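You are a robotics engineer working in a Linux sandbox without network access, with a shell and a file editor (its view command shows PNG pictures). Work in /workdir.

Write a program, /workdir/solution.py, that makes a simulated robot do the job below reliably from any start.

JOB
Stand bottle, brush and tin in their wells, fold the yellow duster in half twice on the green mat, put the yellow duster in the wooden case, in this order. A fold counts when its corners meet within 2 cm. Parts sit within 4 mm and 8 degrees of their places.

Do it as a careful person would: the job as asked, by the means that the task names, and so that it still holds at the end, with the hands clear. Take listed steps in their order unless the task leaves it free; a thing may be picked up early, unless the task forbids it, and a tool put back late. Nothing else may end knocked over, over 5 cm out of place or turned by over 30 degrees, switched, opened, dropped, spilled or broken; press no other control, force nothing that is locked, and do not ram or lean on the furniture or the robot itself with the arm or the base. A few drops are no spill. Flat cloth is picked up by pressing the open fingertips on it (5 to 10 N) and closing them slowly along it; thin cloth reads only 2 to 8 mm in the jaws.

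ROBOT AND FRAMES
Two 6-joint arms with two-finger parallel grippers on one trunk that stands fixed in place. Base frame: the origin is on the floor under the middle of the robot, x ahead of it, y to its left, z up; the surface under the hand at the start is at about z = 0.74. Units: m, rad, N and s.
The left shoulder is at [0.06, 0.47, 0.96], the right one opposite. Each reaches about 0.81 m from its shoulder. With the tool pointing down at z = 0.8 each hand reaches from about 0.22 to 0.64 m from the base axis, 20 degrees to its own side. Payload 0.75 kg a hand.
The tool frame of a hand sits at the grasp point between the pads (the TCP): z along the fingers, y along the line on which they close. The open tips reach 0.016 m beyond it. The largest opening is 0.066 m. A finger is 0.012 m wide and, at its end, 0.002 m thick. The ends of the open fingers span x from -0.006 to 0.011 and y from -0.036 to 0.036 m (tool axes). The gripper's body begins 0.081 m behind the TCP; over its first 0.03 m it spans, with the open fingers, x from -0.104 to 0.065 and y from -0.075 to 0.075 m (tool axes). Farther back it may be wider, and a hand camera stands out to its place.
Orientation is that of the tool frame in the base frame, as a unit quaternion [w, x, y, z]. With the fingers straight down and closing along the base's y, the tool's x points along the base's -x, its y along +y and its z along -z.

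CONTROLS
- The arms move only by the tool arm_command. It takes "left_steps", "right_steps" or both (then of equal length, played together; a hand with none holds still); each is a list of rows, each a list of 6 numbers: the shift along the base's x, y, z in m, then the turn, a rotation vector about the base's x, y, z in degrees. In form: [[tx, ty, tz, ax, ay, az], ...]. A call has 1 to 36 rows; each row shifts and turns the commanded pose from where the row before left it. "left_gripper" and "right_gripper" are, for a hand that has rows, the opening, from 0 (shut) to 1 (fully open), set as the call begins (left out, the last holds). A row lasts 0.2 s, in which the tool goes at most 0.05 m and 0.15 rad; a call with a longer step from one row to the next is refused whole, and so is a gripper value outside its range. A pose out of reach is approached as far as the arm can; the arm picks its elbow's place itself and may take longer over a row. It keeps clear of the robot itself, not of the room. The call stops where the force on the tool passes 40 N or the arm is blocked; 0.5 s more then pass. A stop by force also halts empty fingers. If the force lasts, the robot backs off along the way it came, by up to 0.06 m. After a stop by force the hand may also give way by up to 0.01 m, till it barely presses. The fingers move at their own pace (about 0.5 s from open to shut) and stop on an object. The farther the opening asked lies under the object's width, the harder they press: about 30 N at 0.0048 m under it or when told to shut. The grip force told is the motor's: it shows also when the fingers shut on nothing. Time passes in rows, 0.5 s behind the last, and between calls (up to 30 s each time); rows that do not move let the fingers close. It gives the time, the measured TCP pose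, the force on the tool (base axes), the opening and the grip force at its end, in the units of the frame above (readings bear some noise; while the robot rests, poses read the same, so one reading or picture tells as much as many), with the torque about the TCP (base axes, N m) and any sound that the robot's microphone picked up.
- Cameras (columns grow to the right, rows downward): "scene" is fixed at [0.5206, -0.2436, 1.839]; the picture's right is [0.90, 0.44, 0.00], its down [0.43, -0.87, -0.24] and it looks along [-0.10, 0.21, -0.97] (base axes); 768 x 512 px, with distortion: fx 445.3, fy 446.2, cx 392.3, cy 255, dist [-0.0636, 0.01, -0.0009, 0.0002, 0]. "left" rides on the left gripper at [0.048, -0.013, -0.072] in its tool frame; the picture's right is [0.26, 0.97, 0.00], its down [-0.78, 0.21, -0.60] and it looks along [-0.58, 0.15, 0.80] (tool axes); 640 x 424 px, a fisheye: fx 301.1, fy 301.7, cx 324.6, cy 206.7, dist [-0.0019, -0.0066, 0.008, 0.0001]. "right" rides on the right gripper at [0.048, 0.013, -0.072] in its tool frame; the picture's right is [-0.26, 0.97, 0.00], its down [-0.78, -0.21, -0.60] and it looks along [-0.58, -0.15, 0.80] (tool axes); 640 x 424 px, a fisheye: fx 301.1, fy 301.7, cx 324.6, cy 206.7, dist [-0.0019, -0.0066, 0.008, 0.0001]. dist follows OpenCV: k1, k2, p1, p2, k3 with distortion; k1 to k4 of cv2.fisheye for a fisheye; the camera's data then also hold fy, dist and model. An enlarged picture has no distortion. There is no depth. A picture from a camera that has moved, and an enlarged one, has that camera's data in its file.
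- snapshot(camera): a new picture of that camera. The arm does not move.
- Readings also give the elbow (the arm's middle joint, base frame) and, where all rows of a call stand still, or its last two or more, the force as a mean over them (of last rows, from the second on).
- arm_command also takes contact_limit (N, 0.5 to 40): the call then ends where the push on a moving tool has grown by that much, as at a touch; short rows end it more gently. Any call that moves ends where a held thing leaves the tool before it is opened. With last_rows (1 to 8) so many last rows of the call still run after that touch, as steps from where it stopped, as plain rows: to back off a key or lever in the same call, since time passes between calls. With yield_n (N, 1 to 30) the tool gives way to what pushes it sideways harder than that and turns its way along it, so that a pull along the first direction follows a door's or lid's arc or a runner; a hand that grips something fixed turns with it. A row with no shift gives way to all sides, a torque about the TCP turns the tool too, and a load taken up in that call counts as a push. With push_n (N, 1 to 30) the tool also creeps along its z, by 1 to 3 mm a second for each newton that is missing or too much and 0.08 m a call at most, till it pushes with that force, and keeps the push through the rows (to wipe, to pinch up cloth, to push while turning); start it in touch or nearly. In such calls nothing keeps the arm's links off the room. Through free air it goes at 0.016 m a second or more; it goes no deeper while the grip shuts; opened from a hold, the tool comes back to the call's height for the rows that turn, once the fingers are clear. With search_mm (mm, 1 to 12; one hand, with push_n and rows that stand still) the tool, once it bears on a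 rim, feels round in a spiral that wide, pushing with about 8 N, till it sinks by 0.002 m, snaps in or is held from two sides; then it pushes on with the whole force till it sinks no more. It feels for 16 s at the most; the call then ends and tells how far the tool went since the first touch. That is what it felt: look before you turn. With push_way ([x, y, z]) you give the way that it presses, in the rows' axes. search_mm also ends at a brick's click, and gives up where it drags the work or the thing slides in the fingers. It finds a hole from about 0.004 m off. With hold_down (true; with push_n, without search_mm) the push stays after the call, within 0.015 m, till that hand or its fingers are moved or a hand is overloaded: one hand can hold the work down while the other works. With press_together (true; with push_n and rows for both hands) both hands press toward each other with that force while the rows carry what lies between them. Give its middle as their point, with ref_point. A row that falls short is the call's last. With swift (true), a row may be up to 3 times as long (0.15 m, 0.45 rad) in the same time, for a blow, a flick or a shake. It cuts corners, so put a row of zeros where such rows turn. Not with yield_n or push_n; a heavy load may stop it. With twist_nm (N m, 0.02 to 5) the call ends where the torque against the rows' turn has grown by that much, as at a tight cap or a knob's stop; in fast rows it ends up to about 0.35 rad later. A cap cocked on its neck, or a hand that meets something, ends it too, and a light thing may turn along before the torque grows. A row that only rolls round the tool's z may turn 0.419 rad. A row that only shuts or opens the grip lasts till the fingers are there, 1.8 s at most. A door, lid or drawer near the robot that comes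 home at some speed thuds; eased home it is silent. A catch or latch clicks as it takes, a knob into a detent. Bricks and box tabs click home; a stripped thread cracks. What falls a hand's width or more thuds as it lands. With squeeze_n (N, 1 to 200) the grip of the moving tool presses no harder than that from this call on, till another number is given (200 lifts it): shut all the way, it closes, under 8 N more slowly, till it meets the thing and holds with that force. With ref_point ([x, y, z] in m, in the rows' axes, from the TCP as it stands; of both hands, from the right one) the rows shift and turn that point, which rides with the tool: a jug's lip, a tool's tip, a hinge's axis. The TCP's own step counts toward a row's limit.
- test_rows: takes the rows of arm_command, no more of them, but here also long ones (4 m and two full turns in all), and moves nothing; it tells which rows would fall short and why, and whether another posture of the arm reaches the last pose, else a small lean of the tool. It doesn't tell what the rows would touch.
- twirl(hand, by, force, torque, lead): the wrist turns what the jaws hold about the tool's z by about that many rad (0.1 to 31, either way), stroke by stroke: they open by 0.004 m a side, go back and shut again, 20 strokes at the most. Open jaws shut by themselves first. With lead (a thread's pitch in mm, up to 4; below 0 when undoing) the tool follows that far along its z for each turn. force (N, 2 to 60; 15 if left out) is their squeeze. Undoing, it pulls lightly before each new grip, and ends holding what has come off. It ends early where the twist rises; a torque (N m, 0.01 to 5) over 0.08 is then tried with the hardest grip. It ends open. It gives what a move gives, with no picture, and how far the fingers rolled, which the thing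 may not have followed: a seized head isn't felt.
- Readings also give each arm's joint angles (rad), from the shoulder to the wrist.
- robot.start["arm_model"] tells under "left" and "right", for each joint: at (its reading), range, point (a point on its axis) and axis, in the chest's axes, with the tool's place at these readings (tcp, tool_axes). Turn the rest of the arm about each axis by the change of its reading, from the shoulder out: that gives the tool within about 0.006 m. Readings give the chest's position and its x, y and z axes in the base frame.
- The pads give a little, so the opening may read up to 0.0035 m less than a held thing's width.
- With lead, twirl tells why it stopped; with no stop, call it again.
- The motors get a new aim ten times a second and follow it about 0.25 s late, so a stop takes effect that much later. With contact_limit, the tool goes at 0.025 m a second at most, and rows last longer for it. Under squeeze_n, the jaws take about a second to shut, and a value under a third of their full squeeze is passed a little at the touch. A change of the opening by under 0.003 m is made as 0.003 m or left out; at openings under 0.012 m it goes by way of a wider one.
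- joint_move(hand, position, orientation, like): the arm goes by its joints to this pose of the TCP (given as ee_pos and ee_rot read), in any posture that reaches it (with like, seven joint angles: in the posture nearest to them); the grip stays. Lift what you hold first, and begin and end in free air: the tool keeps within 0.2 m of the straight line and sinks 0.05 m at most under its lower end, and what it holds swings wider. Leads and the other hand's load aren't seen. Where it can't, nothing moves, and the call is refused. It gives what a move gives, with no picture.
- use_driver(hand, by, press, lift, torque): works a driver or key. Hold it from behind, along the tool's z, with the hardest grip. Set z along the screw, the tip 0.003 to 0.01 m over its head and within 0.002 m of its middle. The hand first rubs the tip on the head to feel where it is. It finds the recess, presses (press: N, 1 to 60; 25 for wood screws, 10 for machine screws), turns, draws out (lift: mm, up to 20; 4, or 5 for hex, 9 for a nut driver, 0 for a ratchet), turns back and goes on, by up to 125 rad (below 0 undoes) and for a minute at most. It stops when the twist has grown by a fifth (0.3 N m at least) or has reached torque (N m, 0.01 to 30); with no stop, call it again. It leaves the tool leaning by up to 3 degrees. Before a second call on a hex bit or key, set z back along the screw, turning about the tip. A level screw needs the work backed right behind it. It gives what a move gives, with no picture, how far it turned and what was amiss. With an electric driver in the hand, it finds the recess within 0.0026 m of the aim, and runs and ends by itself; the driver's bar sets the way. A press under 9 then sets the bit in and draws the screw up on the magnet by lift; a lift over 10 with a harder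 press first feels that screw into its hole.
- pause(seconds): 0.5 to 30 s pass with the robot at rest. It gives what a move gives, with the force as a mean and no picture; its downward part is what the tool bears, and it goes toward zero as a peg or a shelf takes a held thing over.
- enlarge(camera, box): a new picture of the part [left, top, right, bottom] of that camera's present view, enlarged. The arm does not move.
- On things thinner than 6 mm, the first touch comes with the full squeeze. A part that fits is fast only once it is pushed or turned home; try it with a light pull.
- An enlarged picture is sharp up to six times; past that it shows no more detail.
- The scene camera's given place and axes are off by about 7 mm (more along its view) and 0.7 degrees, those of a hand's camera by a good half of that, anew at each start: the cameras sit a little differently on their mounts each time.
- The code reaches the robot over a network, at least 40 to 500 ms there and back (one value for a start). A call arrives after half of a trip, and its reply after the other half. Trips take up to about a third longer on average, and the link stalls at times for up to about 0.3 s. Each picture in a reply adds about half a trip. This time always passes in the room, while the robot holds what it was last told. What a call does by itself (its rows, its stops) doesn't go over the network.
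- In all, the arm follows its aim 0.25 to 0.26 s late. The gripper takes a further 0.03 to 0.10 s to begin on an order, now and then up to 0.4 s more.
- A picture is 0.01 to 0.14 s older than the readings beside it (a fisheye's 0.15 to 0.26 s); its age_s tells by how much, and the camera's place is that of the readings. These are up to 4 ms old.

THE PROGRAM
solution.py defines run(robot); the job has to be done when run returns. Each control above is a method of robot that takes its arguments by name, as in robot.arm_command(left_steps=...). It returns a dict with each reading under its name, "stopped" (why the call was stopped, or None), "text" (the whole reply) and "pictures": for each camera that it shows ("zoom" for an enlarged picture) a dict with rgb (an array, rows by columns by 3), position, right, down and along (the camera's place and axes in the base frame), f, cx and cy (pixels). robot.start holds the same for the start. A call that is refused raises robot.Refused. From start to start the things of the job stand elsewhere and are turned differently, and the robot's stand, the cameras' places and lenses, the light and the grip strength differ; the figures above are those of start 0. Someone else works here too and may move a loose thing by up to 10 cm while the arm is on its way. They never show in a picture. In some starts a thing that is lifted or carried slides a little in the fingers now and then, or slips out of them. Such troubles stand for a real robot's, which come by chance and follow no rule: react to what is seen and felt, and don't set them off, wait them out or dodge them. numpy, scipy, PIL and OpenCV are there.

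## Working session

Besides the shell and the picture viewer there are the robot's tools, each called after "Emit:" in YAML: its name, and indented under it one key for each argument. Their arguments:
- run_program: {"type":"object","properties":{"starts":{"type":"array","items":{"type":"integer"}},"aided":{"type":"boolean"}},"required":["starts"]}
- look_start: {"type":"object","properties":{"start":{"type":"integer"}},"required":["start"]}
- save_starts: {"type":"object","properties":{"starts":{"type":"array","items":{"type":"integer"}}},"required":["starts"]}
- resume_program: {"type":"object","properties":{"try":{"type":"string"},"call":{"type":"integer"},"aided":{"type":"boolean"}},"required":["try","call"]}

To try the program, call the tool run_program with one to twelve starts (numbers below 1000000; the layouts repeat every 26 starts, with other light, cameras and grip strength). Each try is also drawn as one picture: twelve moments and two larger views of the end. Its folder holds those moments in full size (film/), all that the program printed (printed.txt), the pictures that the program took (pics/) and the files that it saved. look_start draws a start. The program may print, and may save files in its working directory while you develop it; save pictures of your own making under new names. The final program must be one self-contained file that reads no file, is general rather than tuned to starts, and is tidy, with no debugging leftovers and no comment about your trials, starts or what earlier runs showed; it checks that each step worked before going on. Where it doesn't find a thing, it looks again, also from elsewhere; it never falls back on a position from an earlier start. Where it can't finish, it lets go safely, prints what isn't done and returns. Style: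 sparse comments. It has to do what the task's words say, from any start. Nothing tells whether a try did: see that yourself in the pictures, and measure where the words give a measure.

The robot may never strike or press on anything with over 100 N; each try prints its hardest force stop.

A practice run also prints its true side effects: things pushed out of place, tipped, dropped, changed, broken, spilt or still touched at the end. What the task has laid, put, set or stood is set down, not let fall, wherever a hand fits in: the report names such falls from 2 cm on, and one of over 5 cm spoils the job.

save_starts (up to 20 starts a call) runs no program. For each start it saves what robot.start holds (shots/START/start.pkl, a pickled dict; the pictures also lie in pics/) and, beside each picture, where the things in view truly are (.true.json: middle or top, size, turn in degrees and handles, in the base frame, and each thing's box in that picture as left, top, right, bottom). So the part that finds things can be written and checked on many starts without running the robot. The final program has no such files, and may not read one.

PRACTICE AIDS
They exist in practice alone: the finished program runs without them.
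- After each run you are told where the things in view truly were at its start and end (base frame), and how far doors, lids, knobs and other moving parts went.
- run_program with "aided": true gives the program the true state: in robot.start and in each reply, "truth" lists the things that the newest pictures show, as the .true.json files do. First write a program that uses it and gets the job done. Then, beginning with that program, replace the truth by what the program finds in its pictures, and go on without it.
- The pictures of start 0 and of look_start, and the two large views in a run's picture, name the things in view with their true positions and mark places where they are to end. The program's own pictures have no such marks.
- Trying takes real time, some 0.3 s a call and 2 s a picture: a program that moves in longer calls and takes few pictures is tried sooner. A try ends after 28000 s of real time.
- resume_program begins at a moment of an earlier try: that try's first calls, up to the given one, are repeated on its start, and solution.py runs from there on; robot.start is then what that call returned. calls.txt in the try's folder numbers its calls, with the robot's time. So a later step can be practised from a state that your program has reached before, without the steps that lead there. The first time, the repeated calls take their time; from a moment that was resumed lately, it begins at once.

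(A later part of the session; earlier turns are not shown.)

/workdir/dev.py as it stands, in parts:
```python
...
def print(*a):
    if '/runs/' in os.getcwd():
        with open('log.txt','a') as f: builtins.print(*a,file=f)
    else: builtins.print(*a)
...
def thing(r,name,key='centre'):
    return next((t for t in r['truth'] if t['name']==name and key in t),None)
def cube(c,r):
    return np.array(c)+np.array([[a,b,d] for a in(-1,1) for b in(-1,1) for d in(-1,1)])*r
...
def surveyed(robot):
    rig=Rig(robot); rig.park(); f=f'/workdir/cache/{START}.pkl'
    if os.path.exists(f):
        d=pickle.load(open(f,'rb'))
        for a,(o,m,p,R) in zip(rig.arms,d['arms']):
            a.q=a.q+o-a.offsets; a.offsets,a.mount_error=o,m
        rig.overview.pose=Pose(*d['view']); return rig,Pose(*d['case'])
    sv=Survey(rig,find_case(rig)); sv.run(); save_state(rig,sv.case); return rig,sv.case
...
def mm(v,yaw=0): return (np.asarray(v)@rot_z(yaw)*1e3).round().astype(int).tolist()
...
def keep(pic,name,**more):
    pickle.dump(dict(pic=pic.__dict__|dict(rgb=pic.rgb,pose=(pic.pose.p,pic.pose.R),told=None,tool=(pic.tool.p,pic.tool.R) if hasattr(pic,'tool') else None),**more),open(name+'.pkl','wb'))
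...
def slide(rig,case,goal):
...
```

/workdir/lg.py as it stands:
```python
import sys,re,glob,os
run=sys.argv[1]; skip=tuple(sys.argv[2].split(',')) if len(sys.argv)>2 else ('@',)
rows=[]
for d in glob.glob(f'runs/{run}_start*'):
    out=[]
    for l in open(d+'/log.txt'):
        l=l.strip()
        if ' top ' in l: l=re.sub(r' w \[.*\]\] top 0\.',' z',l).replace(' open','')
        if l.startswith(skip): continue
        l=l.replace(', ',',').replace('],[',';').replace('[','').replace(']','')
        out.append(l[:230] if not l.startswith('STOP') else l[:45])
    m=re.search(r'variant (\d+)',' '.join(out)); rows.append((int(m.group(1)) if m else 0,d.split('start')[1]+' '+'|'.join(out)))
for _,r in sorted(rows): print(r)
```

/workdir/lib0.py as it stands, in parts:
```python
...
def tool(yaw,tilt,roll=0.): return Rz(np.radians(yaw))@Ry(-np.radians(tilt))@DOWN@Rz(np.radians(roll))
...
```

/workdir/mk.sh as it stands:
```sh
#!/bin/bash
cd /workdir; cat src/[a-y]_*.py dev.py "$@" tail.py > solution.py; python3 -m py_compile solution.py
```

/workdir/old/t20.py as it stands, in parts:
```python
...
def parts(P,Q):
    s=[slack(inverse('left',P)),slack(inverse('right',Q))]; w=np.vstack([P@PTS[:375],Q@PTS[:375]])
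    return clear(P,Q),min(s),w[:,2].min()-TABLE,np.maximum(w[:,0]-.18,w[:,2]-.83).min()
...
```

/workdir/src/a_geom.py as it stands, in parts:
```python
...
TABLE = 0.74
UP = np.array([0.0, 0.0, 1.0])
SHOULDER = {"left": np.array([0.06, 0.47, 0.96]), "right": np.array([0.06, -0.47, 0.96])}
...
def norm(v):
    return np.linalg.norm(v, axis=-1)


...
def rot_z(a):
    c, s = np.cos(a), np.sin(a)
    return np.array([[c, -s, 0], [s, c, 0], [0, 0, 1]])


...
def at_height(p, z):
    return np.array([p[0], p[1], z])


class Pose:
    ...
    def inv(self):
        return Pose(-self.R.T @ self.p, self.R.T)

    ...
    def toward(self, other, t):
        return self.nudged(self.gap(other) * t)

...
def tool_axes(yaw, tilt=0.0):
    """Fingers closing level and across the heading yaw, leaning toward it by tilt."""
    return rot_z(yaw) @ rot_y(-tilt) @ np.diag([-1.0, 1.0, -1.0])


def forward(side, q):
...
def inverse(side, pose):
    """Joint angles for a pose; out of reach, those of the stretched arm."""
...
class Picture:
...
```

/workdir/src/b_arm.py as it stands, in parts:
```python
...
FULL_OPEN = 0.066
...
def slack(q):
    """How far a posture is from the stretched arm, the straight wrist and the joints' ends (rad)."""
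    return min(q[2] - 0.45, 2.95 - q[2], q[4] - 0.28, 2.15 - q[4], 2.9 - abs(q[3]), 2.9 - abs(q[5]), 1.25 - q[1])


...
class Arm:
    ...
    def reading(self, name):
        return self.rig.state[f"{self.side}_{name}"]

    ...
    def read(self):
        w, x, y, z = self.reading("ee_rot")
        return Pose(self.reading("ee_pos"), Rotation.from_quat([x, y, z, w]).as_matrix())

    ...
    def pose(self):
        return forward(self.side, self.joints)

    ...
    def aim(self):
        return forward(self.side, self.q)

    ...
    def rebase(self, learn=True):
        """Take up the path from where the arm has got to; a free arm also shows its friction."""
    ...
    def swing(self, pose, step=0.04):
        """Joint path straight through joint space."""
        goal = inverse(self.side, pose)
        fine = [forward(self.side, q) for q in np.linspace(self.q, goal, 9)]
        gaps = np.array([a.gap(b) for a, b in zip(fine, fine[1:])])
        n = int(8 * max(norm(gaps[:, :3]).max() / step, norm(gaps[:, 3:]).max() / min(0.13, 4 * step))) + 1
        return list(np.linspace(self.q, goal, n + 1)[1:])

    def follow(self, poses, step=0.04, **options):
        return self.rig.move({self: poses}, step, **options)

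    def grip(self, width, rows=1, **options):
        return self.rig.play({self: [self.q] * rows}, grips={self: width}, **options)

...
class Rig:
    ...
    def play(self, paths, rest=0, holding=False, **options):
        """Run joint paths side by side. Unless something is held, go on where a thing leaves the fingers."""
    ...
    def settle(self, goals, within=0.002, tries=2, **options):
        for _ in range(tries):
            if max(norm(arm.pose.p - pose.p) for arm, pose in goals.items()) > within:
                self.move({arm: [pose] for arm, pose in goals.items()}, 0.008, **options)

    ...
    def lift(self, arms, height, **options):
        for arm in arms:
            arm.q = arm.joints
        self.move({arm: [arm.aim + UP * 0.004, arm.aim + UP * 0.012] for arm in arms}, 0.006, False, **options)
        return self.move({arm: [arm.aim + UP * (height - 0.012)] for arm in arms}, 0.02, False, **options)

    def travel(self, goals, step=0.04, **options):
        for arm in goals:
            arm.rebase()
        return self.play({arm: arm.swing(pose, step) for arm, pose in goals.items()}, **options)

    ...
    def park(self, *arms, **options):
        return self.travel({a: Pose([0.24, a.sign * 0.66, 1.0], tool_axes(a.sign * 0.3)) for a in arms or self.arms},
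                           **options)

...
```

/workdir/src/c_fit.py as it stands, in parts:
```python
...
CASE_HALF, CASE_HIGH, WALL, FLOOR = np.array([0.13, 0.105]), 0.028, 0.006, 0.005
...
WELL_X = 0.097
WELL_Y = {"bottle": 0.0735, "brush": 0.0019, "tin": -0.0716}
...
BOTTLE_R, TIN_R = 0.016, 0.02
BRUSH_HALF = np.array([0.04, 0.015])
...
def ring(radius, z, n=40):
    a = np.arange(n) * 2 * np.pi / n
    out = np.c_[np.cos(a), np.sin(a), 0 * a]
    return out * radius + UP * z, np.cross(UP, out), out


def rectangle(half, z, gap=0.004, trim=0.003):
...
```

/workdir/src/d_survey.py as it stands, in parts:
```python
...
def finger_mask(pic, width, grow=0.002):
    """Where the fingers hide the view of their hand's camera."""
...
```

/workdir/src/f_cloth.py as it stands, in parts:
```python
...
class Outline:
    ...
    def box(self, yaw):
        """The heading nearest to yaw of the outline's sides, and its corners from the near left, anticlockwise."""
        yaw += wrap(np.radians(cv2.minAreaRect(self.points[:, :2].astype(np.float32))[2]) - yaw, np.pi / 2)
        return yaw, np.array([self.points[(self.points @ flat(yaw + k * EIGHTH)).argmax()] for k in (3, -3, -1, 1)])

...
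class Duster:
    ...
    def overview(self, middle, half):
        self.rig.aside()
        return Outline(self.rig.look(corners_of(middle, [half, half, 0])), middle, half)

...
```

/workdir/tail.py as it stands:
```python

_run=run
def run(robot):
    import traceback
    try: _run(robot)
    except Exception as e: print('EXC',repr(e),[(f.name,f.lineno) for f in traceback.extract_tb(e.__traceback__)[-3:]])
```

View /workdir/v/a.png

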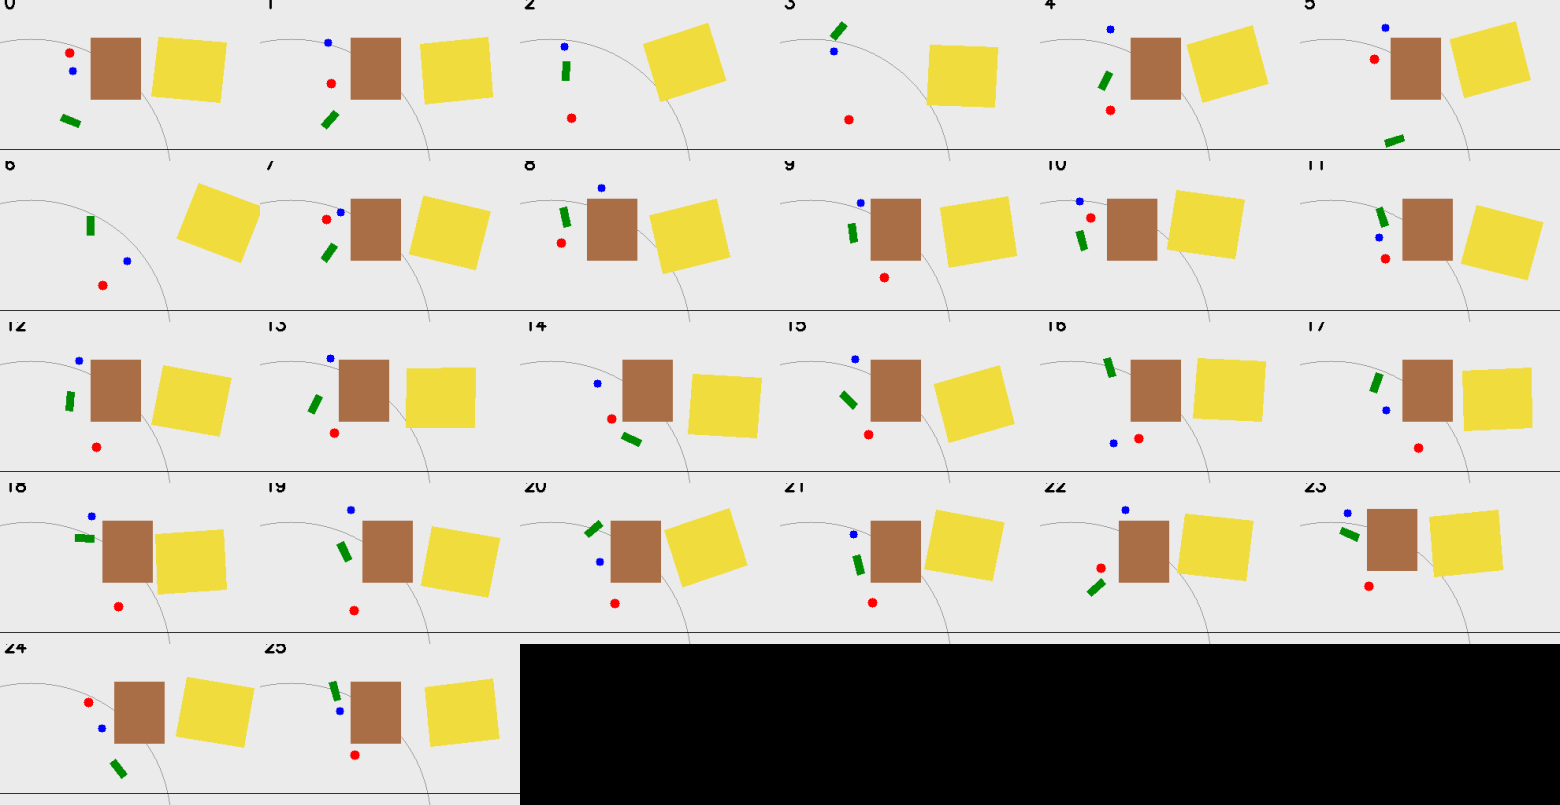

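```bash
cd /workdir; cat > src/e_parts.py <<'E'


# ---------------------------------------------------------------- room for the hand

def lattice(low, high, gap):
    axes = [np.linspace(a, b, int((b - a) / gap) + 2) for a, b in zip(low, high)]
    points = np.stack(np.meshgrid(*axes), -1).reshape(-1, 3)
    return points[((points == low) | (points == high)).any(1)]


HAND_BODY = np.vstack([lattice([-0.04, -0.075, -0.15], [0.04, 0.075, -0.081], 0.026),
                       lattice([-0.104, -0.028, -0.16], [-0.04, 0.028, -0.081], 0.026),
                       lattice([0.03, -0.025, -0.11], [0.065, 0.025, -0.065], 0.02)])
FINGER = np.array([[x, y, z] for z in np.r_[16:-20:-5, -28:-65:-12]
                   for x in np.linspace(np.interp(z, [-58, 16], [-17, -1.5]), np.interp(z, [-40, 16], [19, 8.5]), 3)
                   for y in (0, np.interp(z, [-40, 16], [22, 2]))]) / 1e3


def hand_points(width):
    finger = FINGER + [0, width / 2, 0]
    return np.vstack([HAND_BODY, finger, finger * [1, -1, 1]])


class Solid:
    """An upright prism with rounded sides, standing on the origin of its pose."""

    def __init__(self, pose, half, height, radius=0.0):
        self.pose, self.half, self.height, self.radius = pose, np.array(half), height, radius

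    def distance(self, points):
        p = (points - self.pose.p) @ self.pose.R
        side = np.abs(p[..., :2]) - self.half
        side = norm(side.clip(0)) + side.max(-1).clip(None, 0) - self.radius
        top = np.abs(p[..., 2] - self.height / 2) - self.height / 2
        return np.hypot(side.clip(0), top.clip(0)) + np.maximum(side, top).clip(None, 0)


STAND = Solid(Pose([0, 0, 0]), [0.18, 0.8], 0.83)


def case_solids(case):
    x, y = CASE_HALF - WALL / 2
    return [Solid(case @ Pose([k * x, 0, 0]), [WALL / 2, y], CASE_HIGH) for k in (-1, 1)] + \
           [Solid(case @ Pose([0, k * y, 0]), [x, WALL / 2], CASE_HIGH) for k in (-1, 1)]


def room(poses, points, solids):
    """The least gap between points that ride on the poses and the solids."""
    points = np.vstack([pose @ points for pose in poses])
    return min(solid.distance(points).min() for solid in solids + [STAND])


# ---------------------------------------------------------------- the parts

class Part:
    def __init__(self, name, half, radius, height, hold):
        self.name, self.half, self.radius, self.height, self.hold = name, np.array(half), radius, height, hold
        self.width, self.round = 2 * (half[1] + radius), radius > 0
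        self.pose, self.seated = None, False
        self.well = Pose([WELL_X, WELL_Y[name], FLOOR], rot_z(np.pi / 2))
        rims = [ring(radius, z, 12) if self.round else rectangle(self.half, z, 0.015, 0) for z in (0, height / 2, height)]
        self.points = np.vstack([rim[0] for rim in rims])

    @property
    def solid(self):
        return Solid(self.pose, self.half, self.height, self.radius)

    def turns(self):
        """The turns about its upright axis that leave it looking the same."""
        return [Pose(R=rot_z(a)) for a in np.arange(0, 2 * np.pi - 0.01, np.pi / 12 if self.round else np.pi)]

    def grasp(self, tilt):
        """The hand's pose in the part's frame."""
        axes = tool_axes(0, tilt)
        return Pose(UP * self.hold - axes @ [0.003, 0, 0.004], axes)


def all_parts():
    return [Part("bottle", [0, 0], BOTTLE_R, 0.084, 0.043), Part("brush", BRUSH_HALF, 0, 0.038, 0.028),
            Part("tin", [0, 0], TIN_R, 0.034, 0.027)]
E
cat > p1.py <<'E'
NAMES=dict(bottle='fluid bottle',brush='record brush',tin='putty tin',case='wooden case')
def truth_of(rig,name,near=None):
    t=None
    if near is not None: t=thing(rig.robot.enlarge(camera='scene',box=rig.overview.box(cube(near,.1))),NAMES[name])
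    return t
def tpose(t,name):
    return Pose(np.array(t['centre'])-UP*t['size'][2]/2,rot_z(np.radians(t['yaw']+90*(name=='case'))))
def shot(arm,tag,**more):
    r=arm.rig.robot.snapshot(camera=arm.side); pic=Picture(r['pictures'][arm.side])
    pic.q=inverse(arm.side,pic.told@arm.mount.inv()); pic.tool=forward(arm.side,pic.q+arm.offsets); pic.pose=pic.tool@arm.camera; pic.hidden=finger_mask(pic,arm.width)
    keep(pic,tag,truth=r['truth'],width=arm.width,**more); return r
class Bench:
    def __init__(self,rig,case):
        self.rig,self.arm,self.case,self.parts=rig,rig.left,case,all_parts(); self.n=0
    def solids(self,but=None):
        return case_solids(self.case)+[p.solid for p in self.parts if p is not but and p.pose is not None]
    def ease(self,pose,width,solids):
        free=min(slack(inverse(self.arm.side,pose+UP*z)) for z in (0,.06))
        if free<0: return free-1
        return min(free/.15,room([pose,pose+UP*.015,pose+UP*.04],hand_points(width),solids)/.008,1.5)
    def plan(self,part,goal):
        solids=self.solids(part); best=None
        for tilt in np.radians([0,8,16,24,32,40,-8,-16,-24]):
            hand=part.grasp(tilt)
            def pick(at,width):
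                out=[]
                for turn in part.turns():
                    P=at@turn@hand; q=inverse(self.arm.side,P)
                    out.append((self.ease(P,width,solids)-.08*abs(q[5]),at@turn))
                return max(out,key=lambda o:o[0])
            a,b=pick(part.pose,min(part.width+.024,FULL_OPEN)),pick(goal,part.width+.001)
            score=min(a[0],b[0])+.3*max(a[0],b[0])-.8*abs(tilt)
            if best is None or score>best[0]: best=score,a[1],b[1],hand,tilt,a[0],b[0]
        print(part.name,'plan %.2f %.2f tilt %.0f'%(best[5],best[6],np.degrees(best[4])),round(np.degrees(best[1].yaw)),round(np.degrees(best[2].yaw)))
        return best[1:4]
    def glide(self,pose,step=.03,**o):
        arm=self.arm; arm.rebase(); start=arm.aim; path=arm.swing(pose,step)
        path=[inverse(arm.side,Pose(start.p+(pose.p-start.p)*(i+1)/len(path),forward(arm.side,q).R)) for i,q in enumerate(path)]
        return self.rig.play({arm:path},**o)
    def take(self,part,goal):
        rig,arm=self.rig,self.arm
        for _ in range(3):
            at,to,hand=self.plan(part,goal); P=at@hand; self.n+=1
            rig.travel({arm:Pose(at_height(P.p,TABLE+.16),P.R)},grips={arm:FULL_OPEN},rest=1); r=shot(arm,f'{part.name}{self.n}_high')
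            t=thing(r,NAMES[part.name]); moved=tpose(t,part.name).p-part.pose.p
            if norm(moved)>.004: print('MOVED high',mm(moved)); part.pose=tpose(t,part.name); continue
            arm.follow([P+UP*(part.height+.03-part.hold)],rest=1); r=shot(arm,f'{part.name}{self.n}_low')
            t=thing(r,NAMES[part.name]); moved=tpose(t,part.name).p-part.pose.p
            if norm(moved)>.004: print('MOVED low',mm(moved)); part.pose=tpose(t,part.name); arm.follow([arm.aim+UP*.07]); continue
            arm.follow([P+UP*.012,P],.012,grips={arm:min(part.width+.024,FULL_OPEN)}); rig.settle({arm:P}); shot(arm,f'{part.name}{self.n}_at')
            arm.grip(0,6); r=shot(arm,f'{part.name}{self.n}_shut'); t=thing(r,NAMES[part.name]); print('shut w%.1f F%.0f'%(arm.width*1e3,arm.reading('grip_force')),mm(tpose(t,part.name).p-at.p,at.yaw),t['tilt'])
            return to,at.inv()@arm.pose
    def carry(self,part,to,hand,high):
        arm=self.arm; start=arm.pose; pts=np.vstack([hand_points(part.width),hand.inv()@part.points]); end=to@hand; solids=self.solids(part)
        for h in np.arange(.02,.14,.02):
            z=TABLE+hand.p[2]+h
            if h>=high and room([Pose(at_height(start.p,z),start.R).toward(Pose(at_height(end.p,z),end.R),t) for t in np.linspace(0,1,15)],pts,solids)>.012: break
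        self.rig.lift([arm],h,holding=True); s=self.glide(Pose(at_height(end.p,z),end.R),.02,holding=True,rest=1); print('carried h%.2f w%.1f'%(h,arm.width*1e3))
    def put_aside(self,part,spot):
        arm=self.arm; to,hand=self.take(part,Pose(spot)); self.carry(part,to,hand,.02); shot(arm,f'{part.name}{self.n}_held')
        arm.follow([to@hand+UP*.008,to@hand],.008); arm.grip(part.width+.02,3); r=shot(arm,f'{part.name}{self.n}_set'); arm.follow([Pose(at_height(arm.aim.p,TABLE+.16),arm.aim.R)])
        part.pose=tpose(thing(r,NAMES[part.name]),part.name)
    def insert(self,part):
        rig,arm=self.rig,self.arm; well=self.case@part.well
        to,hand=self.take(part,well); self.carry(part,to,hand,.04); log=[]
        arm.follow([to@hand+UP*.028],.015,rest=1)
        for i in range(4):
            r=shot(arm,f'{part.name}{self.n}_over{i}'); t=thing(r,NAMES[part.name]); c=thing(r,NAMES['case'])
            if t is None: print('LOST'); return
            e=((tpose(c,'case') if c else self.case)@part.well).p-tpose(t,part.name).p; log.append((mm(e),t['tilt']))
            if i and norm(e[:2])<.0011: break
            arm.follow([arm.aim+e+UP*.018],.006,rest=1) if i==0 else arm.follow([arm.pose+e+UP*.018],.006,rest=1)
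        z=arm.pose.p[2]; arm.follow([arm.pose-UP*(-e[2]+.001)],.004,rest=2); r=shot(arm,f'{part.name}{self.n}_down'); print('servo',log,'sank',round((z-arm.pose.p[2])*1e3))
        arm.grip(part.width+.006,3); arm.follow([arm.aim+UP*.02,arm.aim+UP*.06],.012,rest=1); r=shot(arm,f'{part.name}{self.n}_in'); t=thing(r,NAMES[part.name]); c=thing(r,NAMES['case'])
        if c: self.case=tpose(c,'case')
        part.pose=tpose(t,part.name); print('in',mm(part.pose.p-(self.case@part.well).p),t['tilt']); arm.follow([Pose(at_height(arm.aim.p,TABLE+.16),arm.aim.R)])
    def swept(self,goal,points):
        return np.min([Solid(self.case.toward(goal,t),CASE_HALF,1).distance(points) for t in np.linspace(0,1,12)],0)
    def working_place(self):
        best=None; tin=self.parts[2].well.p
        for x in np.arange(.36,self.case.p[0]+.001,.02):
            for y in np.arange(self.case.p[1],.36,.02):
                goal=Pose([x,y,TABLE]); far=norm((goal@tin-SHOULDER['left'])[:2])
                way=[p for p in self.parts if self.swept(goal,p.pose@p.points).min()<min(.03,self.swept(self.case,p.pose@p.points).min()-.004)]
                cost=len(way)+25*max(0,far-.6)+2*norm(goal.p-self.case.p)
                if best is None or cost<best[0]: best=cost,goal,way,far
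        print('work',mm(best[1].p)[:2],[p.name for p in best[2]],round(best[3],2)); return best[1:3]
    def free_spot(self,part,goal):
        pts=np.array([[x,y,TABLE] for x in np.arange(.3,.56,.02) for y in np.arange(.15,.6,.02)])
        gap=np.min([self.swept(goal,pts)]+[p.solid.distance(pts) for p in self.parts if p is not part],0)
        return pts[(norm(pts-part.pose.p)+10*(.085-gap).clip(0)).argmin()]
def run(robot):
    rig,case=surveyed(robot); b=Bench(rig,case); r=robot.snapshot(camera='scene'); pic=Picture(r['pictures']['scene']); pic.pose=rig.overview.pose; keep(pic,'scene',truth=r['truth'])
    for p in b.parts: p.pose=tpose(thing(r,NAMES[p.name]) or thing(robot.start,NAMES[p.name]),p.name)
    goal,way=b.working_place()
    for p in way: b.put_aside(p,b.free_spot(p,goal))
    slide(rig,case,goal.p); rig.park(); r=robot.snapshot(camera='scene'); b.case=tpose(thing(r,NAMES['case']),'case'); print('slid',mm(b.case.p-goal.p)[:2],round(np.degrees(b.case.yaw)))
    for p in b.parts: b.insert(p)
    rig.park(); r=robot.enlarge(camera='scene',box=rig.overview.box(b.case@cube([0,0,.03],[.14,.12,.05]))); pic=Picture(r['pictures']['zoom']); pic.pose=rig.overview.pose; keep(pic,'end',truth=r['truth'])
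E
sed -i '/^HAND_BODY = np.vstack(\[corners_of/,+1d' src/f_cloth.py; ./mk.sh p1.py
```

```text
(no output)
```

Emit:
run_program:
  starts: [0,3,5,6,7,8,14,16,18,22,24,25]
  aided: true

```text
start 0: the program ran to its end; ended at 80 s after 34 calls; force stops 0; side effects: none; picture: runs/039_start0/film.png
truly, at the start (base frame, m): fluid bottle middle [0.514, 0.292, 0.782], turned -84.0 degrees; record brush middle [0.303, 0.301, 0.759], turned 68.0 degrees; putty tin middle [0.591, 0.306, 0.757], turned -131.0 degrees; yellow duster middle [0.525, -0.204, 0.74], its own corners [[0.407, -0.043, 0.741], [0.382, -0.331, 0.741], [0.634, -0.359, 0.741], [0.659, -0.071, 0.743]], 100% lying open; green mat top [0.435, -0.03, 0.74], turned 90.0 degrees; wooden case top [0.496, 0.11, 0.745], turned -90.0 degrees; wooden case middle [0.525, 0.11, 0.755], turned -90.0 degrees
truly, at the end (base frame, m): fluid bottle middle [0.514, 0.292, 0.782], turned -84.0 degrees; record brush middle [0.303, 0.301, 0.759], turned 68.0 degrees; putty tin middle [0.591, 0.306, 0.757], turned -131.0 degrees; yellow duster middle [0.525, -0.204, 0.74], its own corners [[0.407, -0.043, 0.741], [0.382, -0.331, 0.741], [0.634, -0.359, 0.741], [0.659, -0.071, 0.743]], 100% lying open; green mat top [0.435, -0.03, 0.74], turned 90.0 degrees; wooden case top [0.339, 0.132, 0.745], turned -90.0 degrees; switch spacer middle [0.475, -0.668, 0.807], turned -90.0 degrees; switch spacer middle [0.475, -0.732, 0.807], turned -90.0 degrees; green wafer middle [0.475, -0.7, 0.795], turned -90.0 degrees; selector base middle [0.475, -0.7, 0.8], turned -90.0 degrees; scrap tray middle [0.49, -0.5, 0.752], turned -90.0 degrees; new wafer middle [0.45, -0.895, 0.765], turned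 -90.0 degrees

start 3: the program ran to its end; ended at 22 s after 10 calls; force stops 0; side effects: none; picture: runs/039_start3/film.png
truly, at the start (base frame, m): fluid bottle middle [0.598, 0.371, 0.782], turned 158.0 degrees; record brush middle [0.685, 0.352, 0.759], turned 141.0 degrees; putty tin middle [0.308, 0.308, 0.757], turned 151.0 degrees; yellow duster middle [0.498, -0.175, 0.74], its own corners [[0.372, -0.02, 0.741], [0.362, -0.309, 0.741], [0.615, -0.323, 0.741], [0.625, -0.035, 0.743]], 100% lying open; green mat top [0.435, 0.02, 0.74], turned 90.0 degrees; wooden case top [0.496, 0.16, 0.745], turned -90.0 degrees
truly, at the end (base frame, m): fluid bottle middle [0.598, 0.371, 0.782], turned 158.0 degrees; record brush middle [0.685, 0.352, 0.759], turned 141.0 degrees; putty tin middle [0.308, 0.308, 0.757], turned 151.0 degrees; yellow duster middle [0.498, -0.175, 0.74], its own corners [[0.372, -0.02, 0.741], [0.362, -0.309, 0.741], [0.615, -0.323, 0.741], [0.625, -0.035, 0.743]], 100% lying open; green mat top [0.435, 0.02, 0.74], turned 90.0 degrees; wooden case top [0.467, 0.195, 0.745], turned -91.0 degrees; switch spacer middle [0.475, -0.682, 0.807], turned -90.0 degrees; switch spacer middle [0.475, -0.618, 0.807], turned -90.0 degrees; green wafer middle [0.475, -0.65, 0.795], turned -90.0 degrees; switch spacer middle [0.475, -0.618, 0.783], turned -90.0 degrees; selector base middle [0.475, -0.65, 0.8], turned -90.0 degrees; new wafer middle [0.45, -0.845, 0.765], turned -90.0 degrees; scrap tray middle [0.49, -0.45, 0.752], turned -90.0 degrees; scale plate middle [0.545, -0.845, 0.764], turned -90.0 degrees; parking board middle [0.55, -0.845, 0.751], turned -90.0 degrees

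start 5: the program ran to its end; ended at 83 s after 34 calls; force stops 0; side effects: none; picture: runs/039_start5/film.png
truly, at the start (base frame, m): fluid bottle middle [0.699, 0.239, 0.782], turned 128.0 degrees; record brush middle [0.219, 0.2, 0.759], turned -72.0 degrees; putty tin middle [0.565, 0.284, 0.757], turned -22.0 degrees; yellow duster middle [0.568, -0.205, 0.74], its own corners [[0.402, -0.096, 0.741], [0.479, -0.374, 0.741], [0.725, -0.312, 0.741], [0.648, -0.034, 0.743]], 100% lying open; green mat top [0.435, -0.03, 0.74], turned 90.0 degrees; wooden case top [0.496, 0.11, 0.745], turned -90.0 degrees; wooden case middle [0.525, 0.11, 0.755], turned -90.0 degrees
truly, at the end (base frame, m): fluid bottle middle [0.699, 0.239, 0.782], turned 128.0 degrees; record brush middle [0.219, 0.2, 0.759], turned -72.0 degrees; putty tin middle [0.565, 0.284, 0.757], turned -22.0 degrees; yellow duster middle [0.568, -0.205, 0.74], its own corners [[0.402, -0.096, 0.741], [0.479, -0.374, 0.741], [0.725, -0.312, 0.741], [0.648, -0.034, 0.743]], 100% lying open; green mat top [0.435, -0.03, 0.74], turned 90.0 degrees; wooden case top [0.389, 0.133, 0.745], turned -91.0 degrees; switch spacer middle [0.475, -0.668, 0.807], turned -90.0 degrees; switch spacer middle [0.475, -0.732, 0.807], turned -90.0 degrees; green wafer middle [0.475, -0.7, 0.795], turned -90.0 degrees; switch spacer middle [0.475, -0.668, 0.783], turned -90.0 degrees; selector base middle [0.475, -0.7, 0.8], turned -90.0 degrees; scrap tray middle [0.49, -0.5, 0.752], turned -90.0 degrees; new wafer middle [0.45, -0.895, 0.765], turned -90.0 degrees; scale plate middle [0.545, -0.895, 0.764], turned -90.0 degrees

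start 6: the program ran to its end; ended at 117 s after 68 calls; force stops 0; side effects: none; picture: runs/039_start6/film.png
truly, at the start (base frame, m): fluid bottle middle [0.393, 0.061, 0.782], turned 27.0 degrees; record brush middle [0.541, 0.217, 0.759], turned 1.0 degrees; putty tin middle [0.288, 0.166, 0.757], turned -77.0 degrees; yellow duster middle [0.557, -0.335, 0.74], its own corners [[0.487, -0.148, 0.741], [0.386, -0.419, 0.741], [0.621, -0.513, 0.741], [0.722, -0.243, 0.743]], 100% lying open; green mat top [0.485, -0.13, 0.74], turned 90.0 degrees; wooden case top [0.546, 0.01, 0.745], turned -90.0 degrees
truly, at the end (base frame, m): fluid bottle middle [0.317, 0.43, 0.782], turned 60.0 degrees; record brush middle [0.537, 0.456, 0.759], turned 2.0 degrees; putty tin middle [0.288, 0.166, 0.757], turned -77.0 degrees; yellow duster middle [0.557, -0.335, 0.74], its own corners [[0.487, -0.148, 0.741], [0.386, -0.419, 0.741], [0.621, -0.513, 0.741], [0.722, -0.243, 0.743]], 100% lying open; green mat top [0.485, -0.13, 0.74], turned 90.0 degrees; wooden case top [0.45, 0.248, 0.745], turned -90.0 degrees; switch spacer middle [0.525, -0.768, 0.807], turned -90.0 degrees; switch spacer middle [0.525, -0.768, 0.783], turned -90.0 degrees; green wafer middle [0.525, -0.8, 0.795], turned -90.0 degrees; switch spacer middle [0.525, -0.832, 0.807], turned -90.0 degrees; scrap tray middle [0.54, -0.6, 0.752], turned -90.0 degrees; selector base middle [0.525, -0.8, 0.8], turned -90.0 degrees

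start 7: the program ran to its end; ended at 74 s after 34 calls; force stops 0; side effects: none; picture: runs/039_start7/film.png
truly, at the start (base frame, m): fluid bottle middle [0.598, 0.258, 0.782], turned -57.0 degrees; record brush middle [0.428, 0.308, 0.759], turned -35.0 degrees; putty tin middle [0.57, 0.319, 0.757], turned -83.0 degrees; yellow duster middle [0.516, -0.206, 0.74], its own corners [[0.422, -0.03, 0.741], [0.356, -0.311, 0.741], [0.602, -0.375, 0.741], [0.668, -0.093, 0.743]], 100% lying open; green mat top [0.435, -0.03, 0.74], turned 90.0 degrees; wooden case top [0.496, 0.11, 0.745], turned -90.0 degrees; wooden case middle [0.525, 0.11, 0.755], turned -90.0 degrees
truly, at the end (base frame, m): fluid bottle middle [0.598, 0.258, 0.782], turned -57.0 degrees; record brush middle [0.428, 0.308, 0.759], turned -35.0 degrees; putty tin middle [0.57, 0.319, 0.757], turned -83.0 degrees; yellow duster middle [0.516, -0.206, 0.74], its own corners [[0.422, -0.03, 0.741], [0.356, -0.311, 0.741], [0.602, -0.375, 0.741], [0.668, -0.093, 0.743]], 100% lying open; green mat top [0.435, -0.03, 0.74], turned 90.0 degrees; wooden case top [0.324, 0.111, 0.745], turned -90.0 degrees; switch spacer middle [0.475, -0.668, 0.807], turned -90.0 degrees; switch spacer middle [0.475, -0.732, 0.807], turned -90.0 degrees; green wafer middle [0.475, -0.7, 0.795], turned -90.0 degrees; switch spacer middle [0.475, -0.668, 0.783], turned -90.0 degrees; selector base middle [0.475, -0.7, 0.8], turned -90.0 degrees; scrap tray middle [0.49, -0.5, 0.752], turned -90.0 degrees; new wafer middle [0.45, -0.895, 0.765], turned -90.0 degrees

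start 8: the program ran to its end; ended at 19 s after 10 calls; force stops 0; side effects: none; picture: runs/039_start8/film.png
truly, at the start (base frame, m): fluid bottle middle [0.702, 0.256, 0.782], turned 22.0 degrees; record brush middle [0.578, 0.409, 0.759], turned -168.0 degrees; putty tin middle [0.467, 0.426, 0.757], turned 88.0 degrees; yellow duster middle [0.501, -0.119, 0.74], its own corners [[0.337, -0.006, 0.741], [0.408, -0.287, 0.741], [0.655, -0.23, 0.741], [0.584, 0.051, 0.743]], 100% lying open; green mat top [0.435, 0.07, 0.74], turned 90.0 degrees; wooden case top [0.496, 0.21, 0.745], turned -90.0 degrees; wooden case middle [0.525, 0.21, 0.755], turned -90.0 degrees
truly, at the end (base frame, m): fluid bottle middle [0.702, 0.256, 0.782], turned 22.0 degrees; record brush middle [0.578, 0.409, 0.759], turned -168.0 degrees; putty tin middle [0.467, 0.426, 0.757], turned 88.0 degrees; yellow duster middle [0.501, -0.119, 0.74], its own corners [[0.337, -0.006, 0.741], [0.408, -0.287, 0.741], [0.655, -0.23, 0.741], [0.584, 0.051, 0.743]], 100% lying open; green mat top [0.435, 0.07, 0.74], turned 90.0 degrees; wooden case top [0.453, 0.247, 0.745], turned -91.0 degrees; switch spacer middle [0.475, -0.632, 0.807], turned -90.0 degrees; green wafer middle [0.475, -0.6, 0.795], turned -90.0 degrees; switch spacer middle [0.475, -0.632, 0.783], turned -90.0 degrees; selector base middle [0.475, -0.6, 0.8], turned -90.0 degrees; new wafer middle [0.45, -0.795, 0.765], turned -90.0 degrees; scale plate middle [0.545, -0.795, 0.764], turned -90.0 degrees; parking board middle [0.55, -0.795, 0.751], turned -90.0 degrees; scrap tray middle [0.49, -0.4, 0.752], turned -90.0 degrees

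start 14: the program ran to its end; ended at 103 s after 50 calls; force stops 0; side effects: none; picture: runs/039_start14/film.png
truly, at the start (base frame, m): fluid bottle middle [0.555, 0.272, 0.782], turned -86.0 degrees; record brush middle [0.319, 0.129, 0.759], turned -114.0 degrees; putty tin middle [0.406, 0.213, 0.757], turned -65.0 degrees; yellow duster middle [0.464, -0.269, 0.74], its own corners [[0.341, -0.111, 0.741], [0.325, -0.4, 0.741], [0.578, -0.42, 0.741], [0.594, -0.132, 0.743]], 100% lying open; green mat top [0.435, -0.08, 0.74], turned 90.0 degrees; wooden case top [0.496, 0.06, 0.745], turned -90.0 degrees; wooden case middle [0.525, 0.06, 0.755], turned -90.0 degrees
truly, at the end (base frame, m): fluid bottle middle [0.555, 0.272, 0.782], turned -86.0 degrees; record brush middle [0.301, 0.252, 0.759], turned -1.0 degrees; putty tin middle [0.406, 0.213, 0.757], turned -65.0 degrees; yellow duster middle [0.464, -0.269, 0.74], its own corners [[0.341, -0.111, 0.741], [0.325, -0.4, 0.741], [0.578, -0.42, 0.741], [0.594, -0.132, 0.743]], 100% lying open; green mat top [0.435, -0.08, 0.74], turned 90.0 degrees; wooden case top [0.341, 0.06, 0.745], turned -91.0 degrees; switch spacer middle [0.475, -0.718, 0.807], turned -90.0 degrees; green wafer middle [0.475, -0.75, 0.795], turned -90.0 degrees; switch spacer middle [0.475, -0.718, 0.783], turned -90.0 degrees; switch spacer middle [0.475, -0.782, 0.807], turned -90.0 degrees; selector base middle [0.475, -0.75, 0.8], turned -90.0 degrees; scrap tray middle [0.49, -0.55, 0.752], turned -90.0 degrees; new wafer middle [0.45, -0.945, 0.765], turned -90.0 degrees

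start 16: the program ran to its end; ended at 86 s after 50 calls; force stops 0; side effects: none; picture: runs/039_start16/film.png
truly, at the start (base frame, m): fluid bottle middle [0.301, 0.289, 0.782], turned -12.0 degrees; record brush middle [0.623, 0.305, 0.759], turned -163.0 degrees; putty tin middle [0.323, 0.181, 0.757], turned 95.0 degrees; yellow duster middle [0.532, -0.204, 0.74], its own corners [[0.409, -0.048, 0.741], [0.394, -0.337, 0.741], [0.647, -0.355, 0.741], [0.662, -0.067, 0.743]], 100% lying open; green mat top [0.435, -0.03, 0.74], turned 90.0 degrees; wooden case top [0.496, 0.11, 0.745], turned -90.0 degrees; wooden case middle [0.525, 0.11, 0.755], turned -90.0 degrees
truly, at the end (base frame, m): fluid bottle middle [0.301, 0.289, 0.782], turned -12.0 degrees; record brush middle [0.623, 0.305, 0.759], turned -163.0 degrees; putty tin middle [0.399, 0.329, 0.757], turned 135.0 degrees; yellow duster middle [0.532, -0.204, 0.74], its own corners [[0.409, -0.048, 0.741], [0.394, -0.337, 0.741], [0.647, -0.355, 0.741], [0.662, -0.067, 0.743]], 100% lying open; green mat top [0.435, -0.03, 0.74], turned 90.0 degrees; wooden case top [0.374, 0.13, 0.745], turned -90.0 degrees; switch spacer middle [0.475, -0.668, 0.807], turned -90.0 degrees; switch spacer middle [0.475, -0.732, 0.807], turned -90.0 degrees; green wafer middle [0.475, -0.7, 0.795], turned -90.0 degrees; switch spacer middle [0.475, -0.668, 0.783], turned -90.0 degrees; selector base middle [0.475, -0.7, 0.8], turned -90.0 degrees; scrap tray middle [0.49, -0.5, 0.752], turned -90.0 degrees; new wafer middle [0.45, -0.895, 0.765], turned -90.0 degrees; scale plate middle [0.545, -0.895, 0.764], turned -90.0 degrees

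start 18: the program ran to its end; ended at 86 s after 50 calls; force stops 0; side effects: none; picture: runs/039_start18/film.png
truly, at the start (base frame, m): fluid bottle middle [0.676, 0.212, 0.782], turned 67.0 degrees; record brush middle [0.582, 0.241, 0.759], turned 87.0 degrees; putty tin middle [0.292, 0.098, 0.757], turned -62.0 degrees; yellow duster middle [0.486, -0.209, 0.74], its own corners [[0.345, -0.069, 0.741], [0.365, -0.357, 0.741], [0.618, -0.346, 0.741], [0.598, -0.057, 0.743]], 100% lying open; green mat top [0.435, -0.08, 0.74], turned 90.0 degrees; wooden case top [0.496, 0.06, 0.745], turned -90.0 degrees; wooden case middle [0.525, 0.06, 0.755], turned -90.0 degrees
truly, at the end (base frame, m): fluid bottle middle [0.676, 0.212, 0.782], turned 67.0 degrees; record brush middle [0.582, 0.241, 0.759], turned 87.0 degrees; putty tin middle [0.3, 0.271, 0.757], turned -45.0 degrees; yellow duster middle [0.486, -0.209, 0.74], its own corners [[0.345, -0.069, 0.741], [0.365, -0.357, 0.741], [0.618, -0.346, 0.741], [0.598, -0.057, 0.743]], 100% lying open; green mat top [0.435, -0.08, 0.74], turned 90.0 degrees; wooden case top [0.333, 0.062, 0.745], turned -90.0 degrees; switch spacer middle [0.475, -0.718, 0.807], turned -90.0 degrees; green wafer middle [0.475, -0.75, 0.795], turned -90.0 degrees; switch spacer middle [0.475, -0.718, 0.783], turned -90.0 degrees; switch spacer middle [0.475, -0.782, 0.807], turned -90.0 degrees; selector base middle [0.475, -0.75, 0.8], turned -90.0 degrees; scrap tray middle [0.49, -0.55, 0.752], turned -90.0 degrees; new wafer middle [0.45, -0.945, 0.765], turned -90.0 degrees

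start 22: the program ran to its end; ended at 22 s after 10 calls; force stops 0; side effects: none; picture: runs/039_start22/film.png
truly, at the start (base frame, m): fluid bottle middle [0.701, 0.239, 0.782], turned -169.0 degrees; record brush middle [0.372, 0.361, 0.759], turned 133.0 degrees; putty tin middle [0.455, 0.34, 0.757], turned 44.0 degrees; yellow duster middle [0.549, -0.145, 0.74], its own corners [[0.435, 0.018, 0.741], [0.403, -0.27, 0.741], [0.655, -0.303, 0.741], [0.686, -0.015, 0.743]], 100% lying open; green mat top [0.435, 0.02, 0.74], turned 90.0 degrees; wooden case top [0.496, 0.16, 0.745], turned -90.0 degrees; wooden case middle [0.525, 0.16, 0.755], turned -90.0 degrees
truly, at the end (base frame, m): fluid bottle middle [0.701, 0.239, 0.782], turned -169.0 degrees; record brush middle [0.372, 0.361, 0.759], turned 133.0 degrees; putty tin middle [0.455, 0.34, 0.757], turned 44.0 degrees; yellow duster middle [0.549, -0.145, 0.74], its own corners [[0.435, 0.018, 0.741], [0.403, -0.27, 0.741], [0.655, -0.303, 0.741], [0.686, -0.015, 0.743]], 100% lying open; green mat top [0.435, 0.02, 0.74], turned 90.0 degrees; wooden case top [0.413, 0.183, 0.745], turned -90.0 degrees; switch spacer middle [0.475, -0.682, 0.807], turned -90.0 degrees; switch spacer middle [0.475, -0.618, 0.807], turned -90.0 degrees; green wafer middle [0.475, -0.65, 0.795], turned -90.0 degrees; switch spacer middle [0.475, -0.618, 0.783], turned -90.0 degrees; selector base middle [0.475, -0.65, 0.8], turned -90.0 degrees; new wafer middle [0.45, -0.845, 0.765], turned -90.0 degrees; scrap tray middle [0.49, -0.45, 0.752], turned -90.0 degrees; scale plate middle [0.545, -0.845, 0.764], turned -90.0 degrees; parking board middle [0.55, -0.845, 0.751], turned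 -90.0 degrees

start 24: the program ran to its end; ended at 131 s after 68 calls; force stops 0; side effects: none; picture: runs/039_start24/film.png
truly, at the start (base frame, m): fluid bottle middle [0.459, 0.168, 0.782], turned -23.0 degrees; record brush middle [0.287, 0.098, 0.759], turned 39.0 degrees; putty tin middle [0.569, 0.225, 0.757], turned 11.0 degrees; yellow duster middle [0.531, -0.314, 0.74], its own corners [[0.424, -0.145, 0.741], [0.379, -0.431, 0.741], [0.629, -0.476, 0.741], [0.674, -0.19, 0.743]], 100% lying open; green mat top [0.435, -0.13, 0.74], turned 90.0 degrees; wooden case top [0.496, 0.01, 0.745], turned -90.0 degrees; wooden case middle [0.525, 0.01, 0.755], turned -90.0 degrees
truly, at the end (base frame, m): fluid bottle middle [0.461, 0.209, 0.782], turned -4.0 degrees; record brush middle [0.279, 0.278, 0.759], turned 179.0 degrees; putty tin middle [0.569, 0.225, 0.757], turned 11.0 degrees; yellow duster middle [0.531, -0.314, 0.74], its own corners [[0.424, -0.145, 0.741], [0.379, -0.431, 0.741], [0.629, -0.476, 0.741], [0.674, -0.19, 0.743]], 100% lying open; green mat top [0.435, -0.13, 0.74], turned 90.0 degrees; wooden case top [0.32, 0.091, 0.745], turned -91.0 degrees; switch spacer middle [0.475, -0.768, 0.807], turned -90.0 degrees; switch spacer middle [0.475, -0.768, 0.783], turned -90.0 degrees; green wafer middle [0.475, -0.8, 0.795], turned -90.0 degrees; switch spacer middle [0.475, -0.832, 0.807], turned -90.0 degrees; scrap tray middle [0.49, -0.6, 0.752], turned -90.0 degrees; selector base middle [0.475, -0.8, 0.8], turned -90.0 degrees

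start 25: the program ran to its end; ended at 85 s after 50 calls; force stops 0; side effects: none; picture: runs/039_start25/film.png
truly, at the start (base frame, m): fluid bottle middle [0.533, 0.261, 0.782], turned -79.0 degrees; record brush middle [0.616, 0.282, 0.759], turned -165.0 degrees; putty tin middle [0.344, 0.197, 0.757], turned 70.0 degrees; yellow duster middle [0.529, -0.255, 0.74], its own corners [[0.381, -0.123, 0.741], [0.416, -0.41, 0.741], [0.668, -0.384, 0.741], [0.633, -0.097, 0.743]], 100% lying open; green mat top [0.435, -0.03, 0.74], turned 90.0 degrees; wooden case top [0.496, 0.11, 0.745], turned -90.0 degrees; wooden case middle [0.525, 0.11, 0.755], turned -90.0 degrees; scrap tray middle [0.49, -0.5, 0.752], turned -90.0 degrees
truly, at the end (base frame, m): fluid bottle middle [0.533, 0.261, 0.782], turned -79.0 degrees; record brush middle [0.616, 0.282, 0.759], turned -165.0 degrees; putty tin middle [0.338, 0.306, 0.757], turned 90.0 degrees; yellow duster middle [0.529, -0.255, 0.74], its own corners [[0.381, -0.123, 0.741], [0.416, -0.41, 0.741], [0.668, -0.384, 0.741], [0.633, -0.097, 0.743]], 100% lying open; green mat top [0.435, -0.03, 0.74], turned 90.0 degrees; wooden case top [0.353, 0.118, 0.745], turned -90.0 degrees; switch spacer middle [0.475, -0.668, 0.807], turned -90.0 degrees; switch spacer middle [0.475, -0.732, 0.807], turned -90.0 degrees; green wafer middle [0.475, -0.7, 0.795], turned -90.0 degrees; switch spacer middle [0.475, -0.668, 0.783], turned -90.0 degrees; selector base middle [0.475, -0.7, 0.8], turned -90.0 degrees; new wafer middle [0.45, -0.895, 0.765], turned -90.0 degrees; scrap tray middle [0.49, -0.5, 0.752], turned -90.0 degrees
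```

```bash
cd /workdir; python3 lg.py 039
```

```text
0 work 380,120  0.59|EXC TypeError("'NoneType' object is not subscriptable") ('run',1253),('run',1246),('tpose',1156)
14 work 360,61 'brush' 0.62|brush plan 1.42 1.44 tilt 0 -114 0|shut w29.0 F33 0,0,0 0|carried h0.02 w29.0|EXC TypeError("'NoneType' object is not subscriptable") ('run',1253),('run',1246),('tpose',1156)
16 work 400,132 'tin' 0.6|tin plan 1.49 1.49 tilt 0 -55 -15|shut w38.2 F29 1,-1,0 0|carried h0.02 w38.2|EXC TypeError("'NoneType' object is not subscriptable") ('run',1253),('run',1246),('tpose',1156)
18 work 360,68 'tin' 0.62|tin plan 1.49 1.49 tilt 0 -62 -45|shut w38.3 F32 -1,0,0 0|carried h0.02 w38.3|EXC TypeError("'NoneType' object is not subscriptable") ('run',1253),('run',1246),('tpose',1156)
22 work 440,183  0.6|EXC TypeError("'NoneType' object is not subscriptable") ('run',1253),('run',1246),('tpose',1156)
24 work 360,92 'bottle','brush' 0.6|bottle plan 1.50 1.49 tilt 0 -38 -30|shut w29.9 F23 0,-9,0 0|STOP row 6 (left hand): the held thing left t|carried h0.02 w0.0|brush plan 1.39 1.45 tilt 0 -141 0|shut w29.5 F22 -1,-13,0 0|carried h0.02 w29.3|EXC TypeError("'NoneType' object is not subscriptable") ('run',1253),('run',1246),('tpose',1156)
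25 work 380,119 'tin' 0.59|tin plan 1.49 1.50 tilt 0 -50 -30|shut w38.4 F22 0,-5,0 0|carried h0.02 w38.4|EXC TypeError("'NoneType' object is not subscriptable") ('run',1253),('run',1246),('tpose',1156)
3 work 500,201  0.64|EXC TypeError("'NoneType' object is not subscriptable") ('run',1253),('run',1246),('tpose',1156)
5 work 420,129  0.62|EXC TypeError("'NoneType' object is not subscriptable") ('run',1253),('run',1246),('tpose',1156)
6 work 480,246 'bottle','brush' 0.6|bottle plan 1.50 1.49 tilt 0 -48 -15|shut w30.4 F33 0,-1,1 0|carried h0.02 w30.4|brush plan 1.46 1.50 tilt 0 1 0|shut w29.0 F33 0,4,0 0|carried h0.02 w29.0|EXC TypeError("'NoneType' object is not subscriptable") ('run',1253),('run',1246),('tpose',1156)
7 work 360,106  0.59|EXC TypeError("'NoneType' object is not subscriptable") ('run',1253),('run',1246),('tpose',1156)
8 work 480,250  0.59|EXC TypeError("'NoneType' object is not subscriptable") ('run',1253),('run',1246),('tpose',1156)
```

```bash
cd /workdir; for s in 0 5 6 7 14 16 18 24 25; do cp runs/039_start$s/state.pkl cache/$s.pkl; done
python3 - <<'E'
s=open('p1.py').read()
s=s.replace("""def tpose(t,name):
""","""def tcase(r):
    t=thing(r,'wooden case','top')
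    if t: R=rot_z(np.radians(t['yaw']+90)); return Pose(np.array(t['top'])+R@[.029,0,-.005],R)
def tpose(t,name):
""")
s=s.replace("c=thing(r,NAMES['case'])","c=tcase(r)").replace("(tpose(c,'case') if c else self.case)","(c or self.case)").replace("self.case=tpose(c,'case')","self.case=c").replace("b.case=tpose(thing(r,NAMES['case']),'case')","b.case=tcase(r)")
open('p1.py','w').write(s)
E
./mk.sh p1.py
```

```text
(no output)
```

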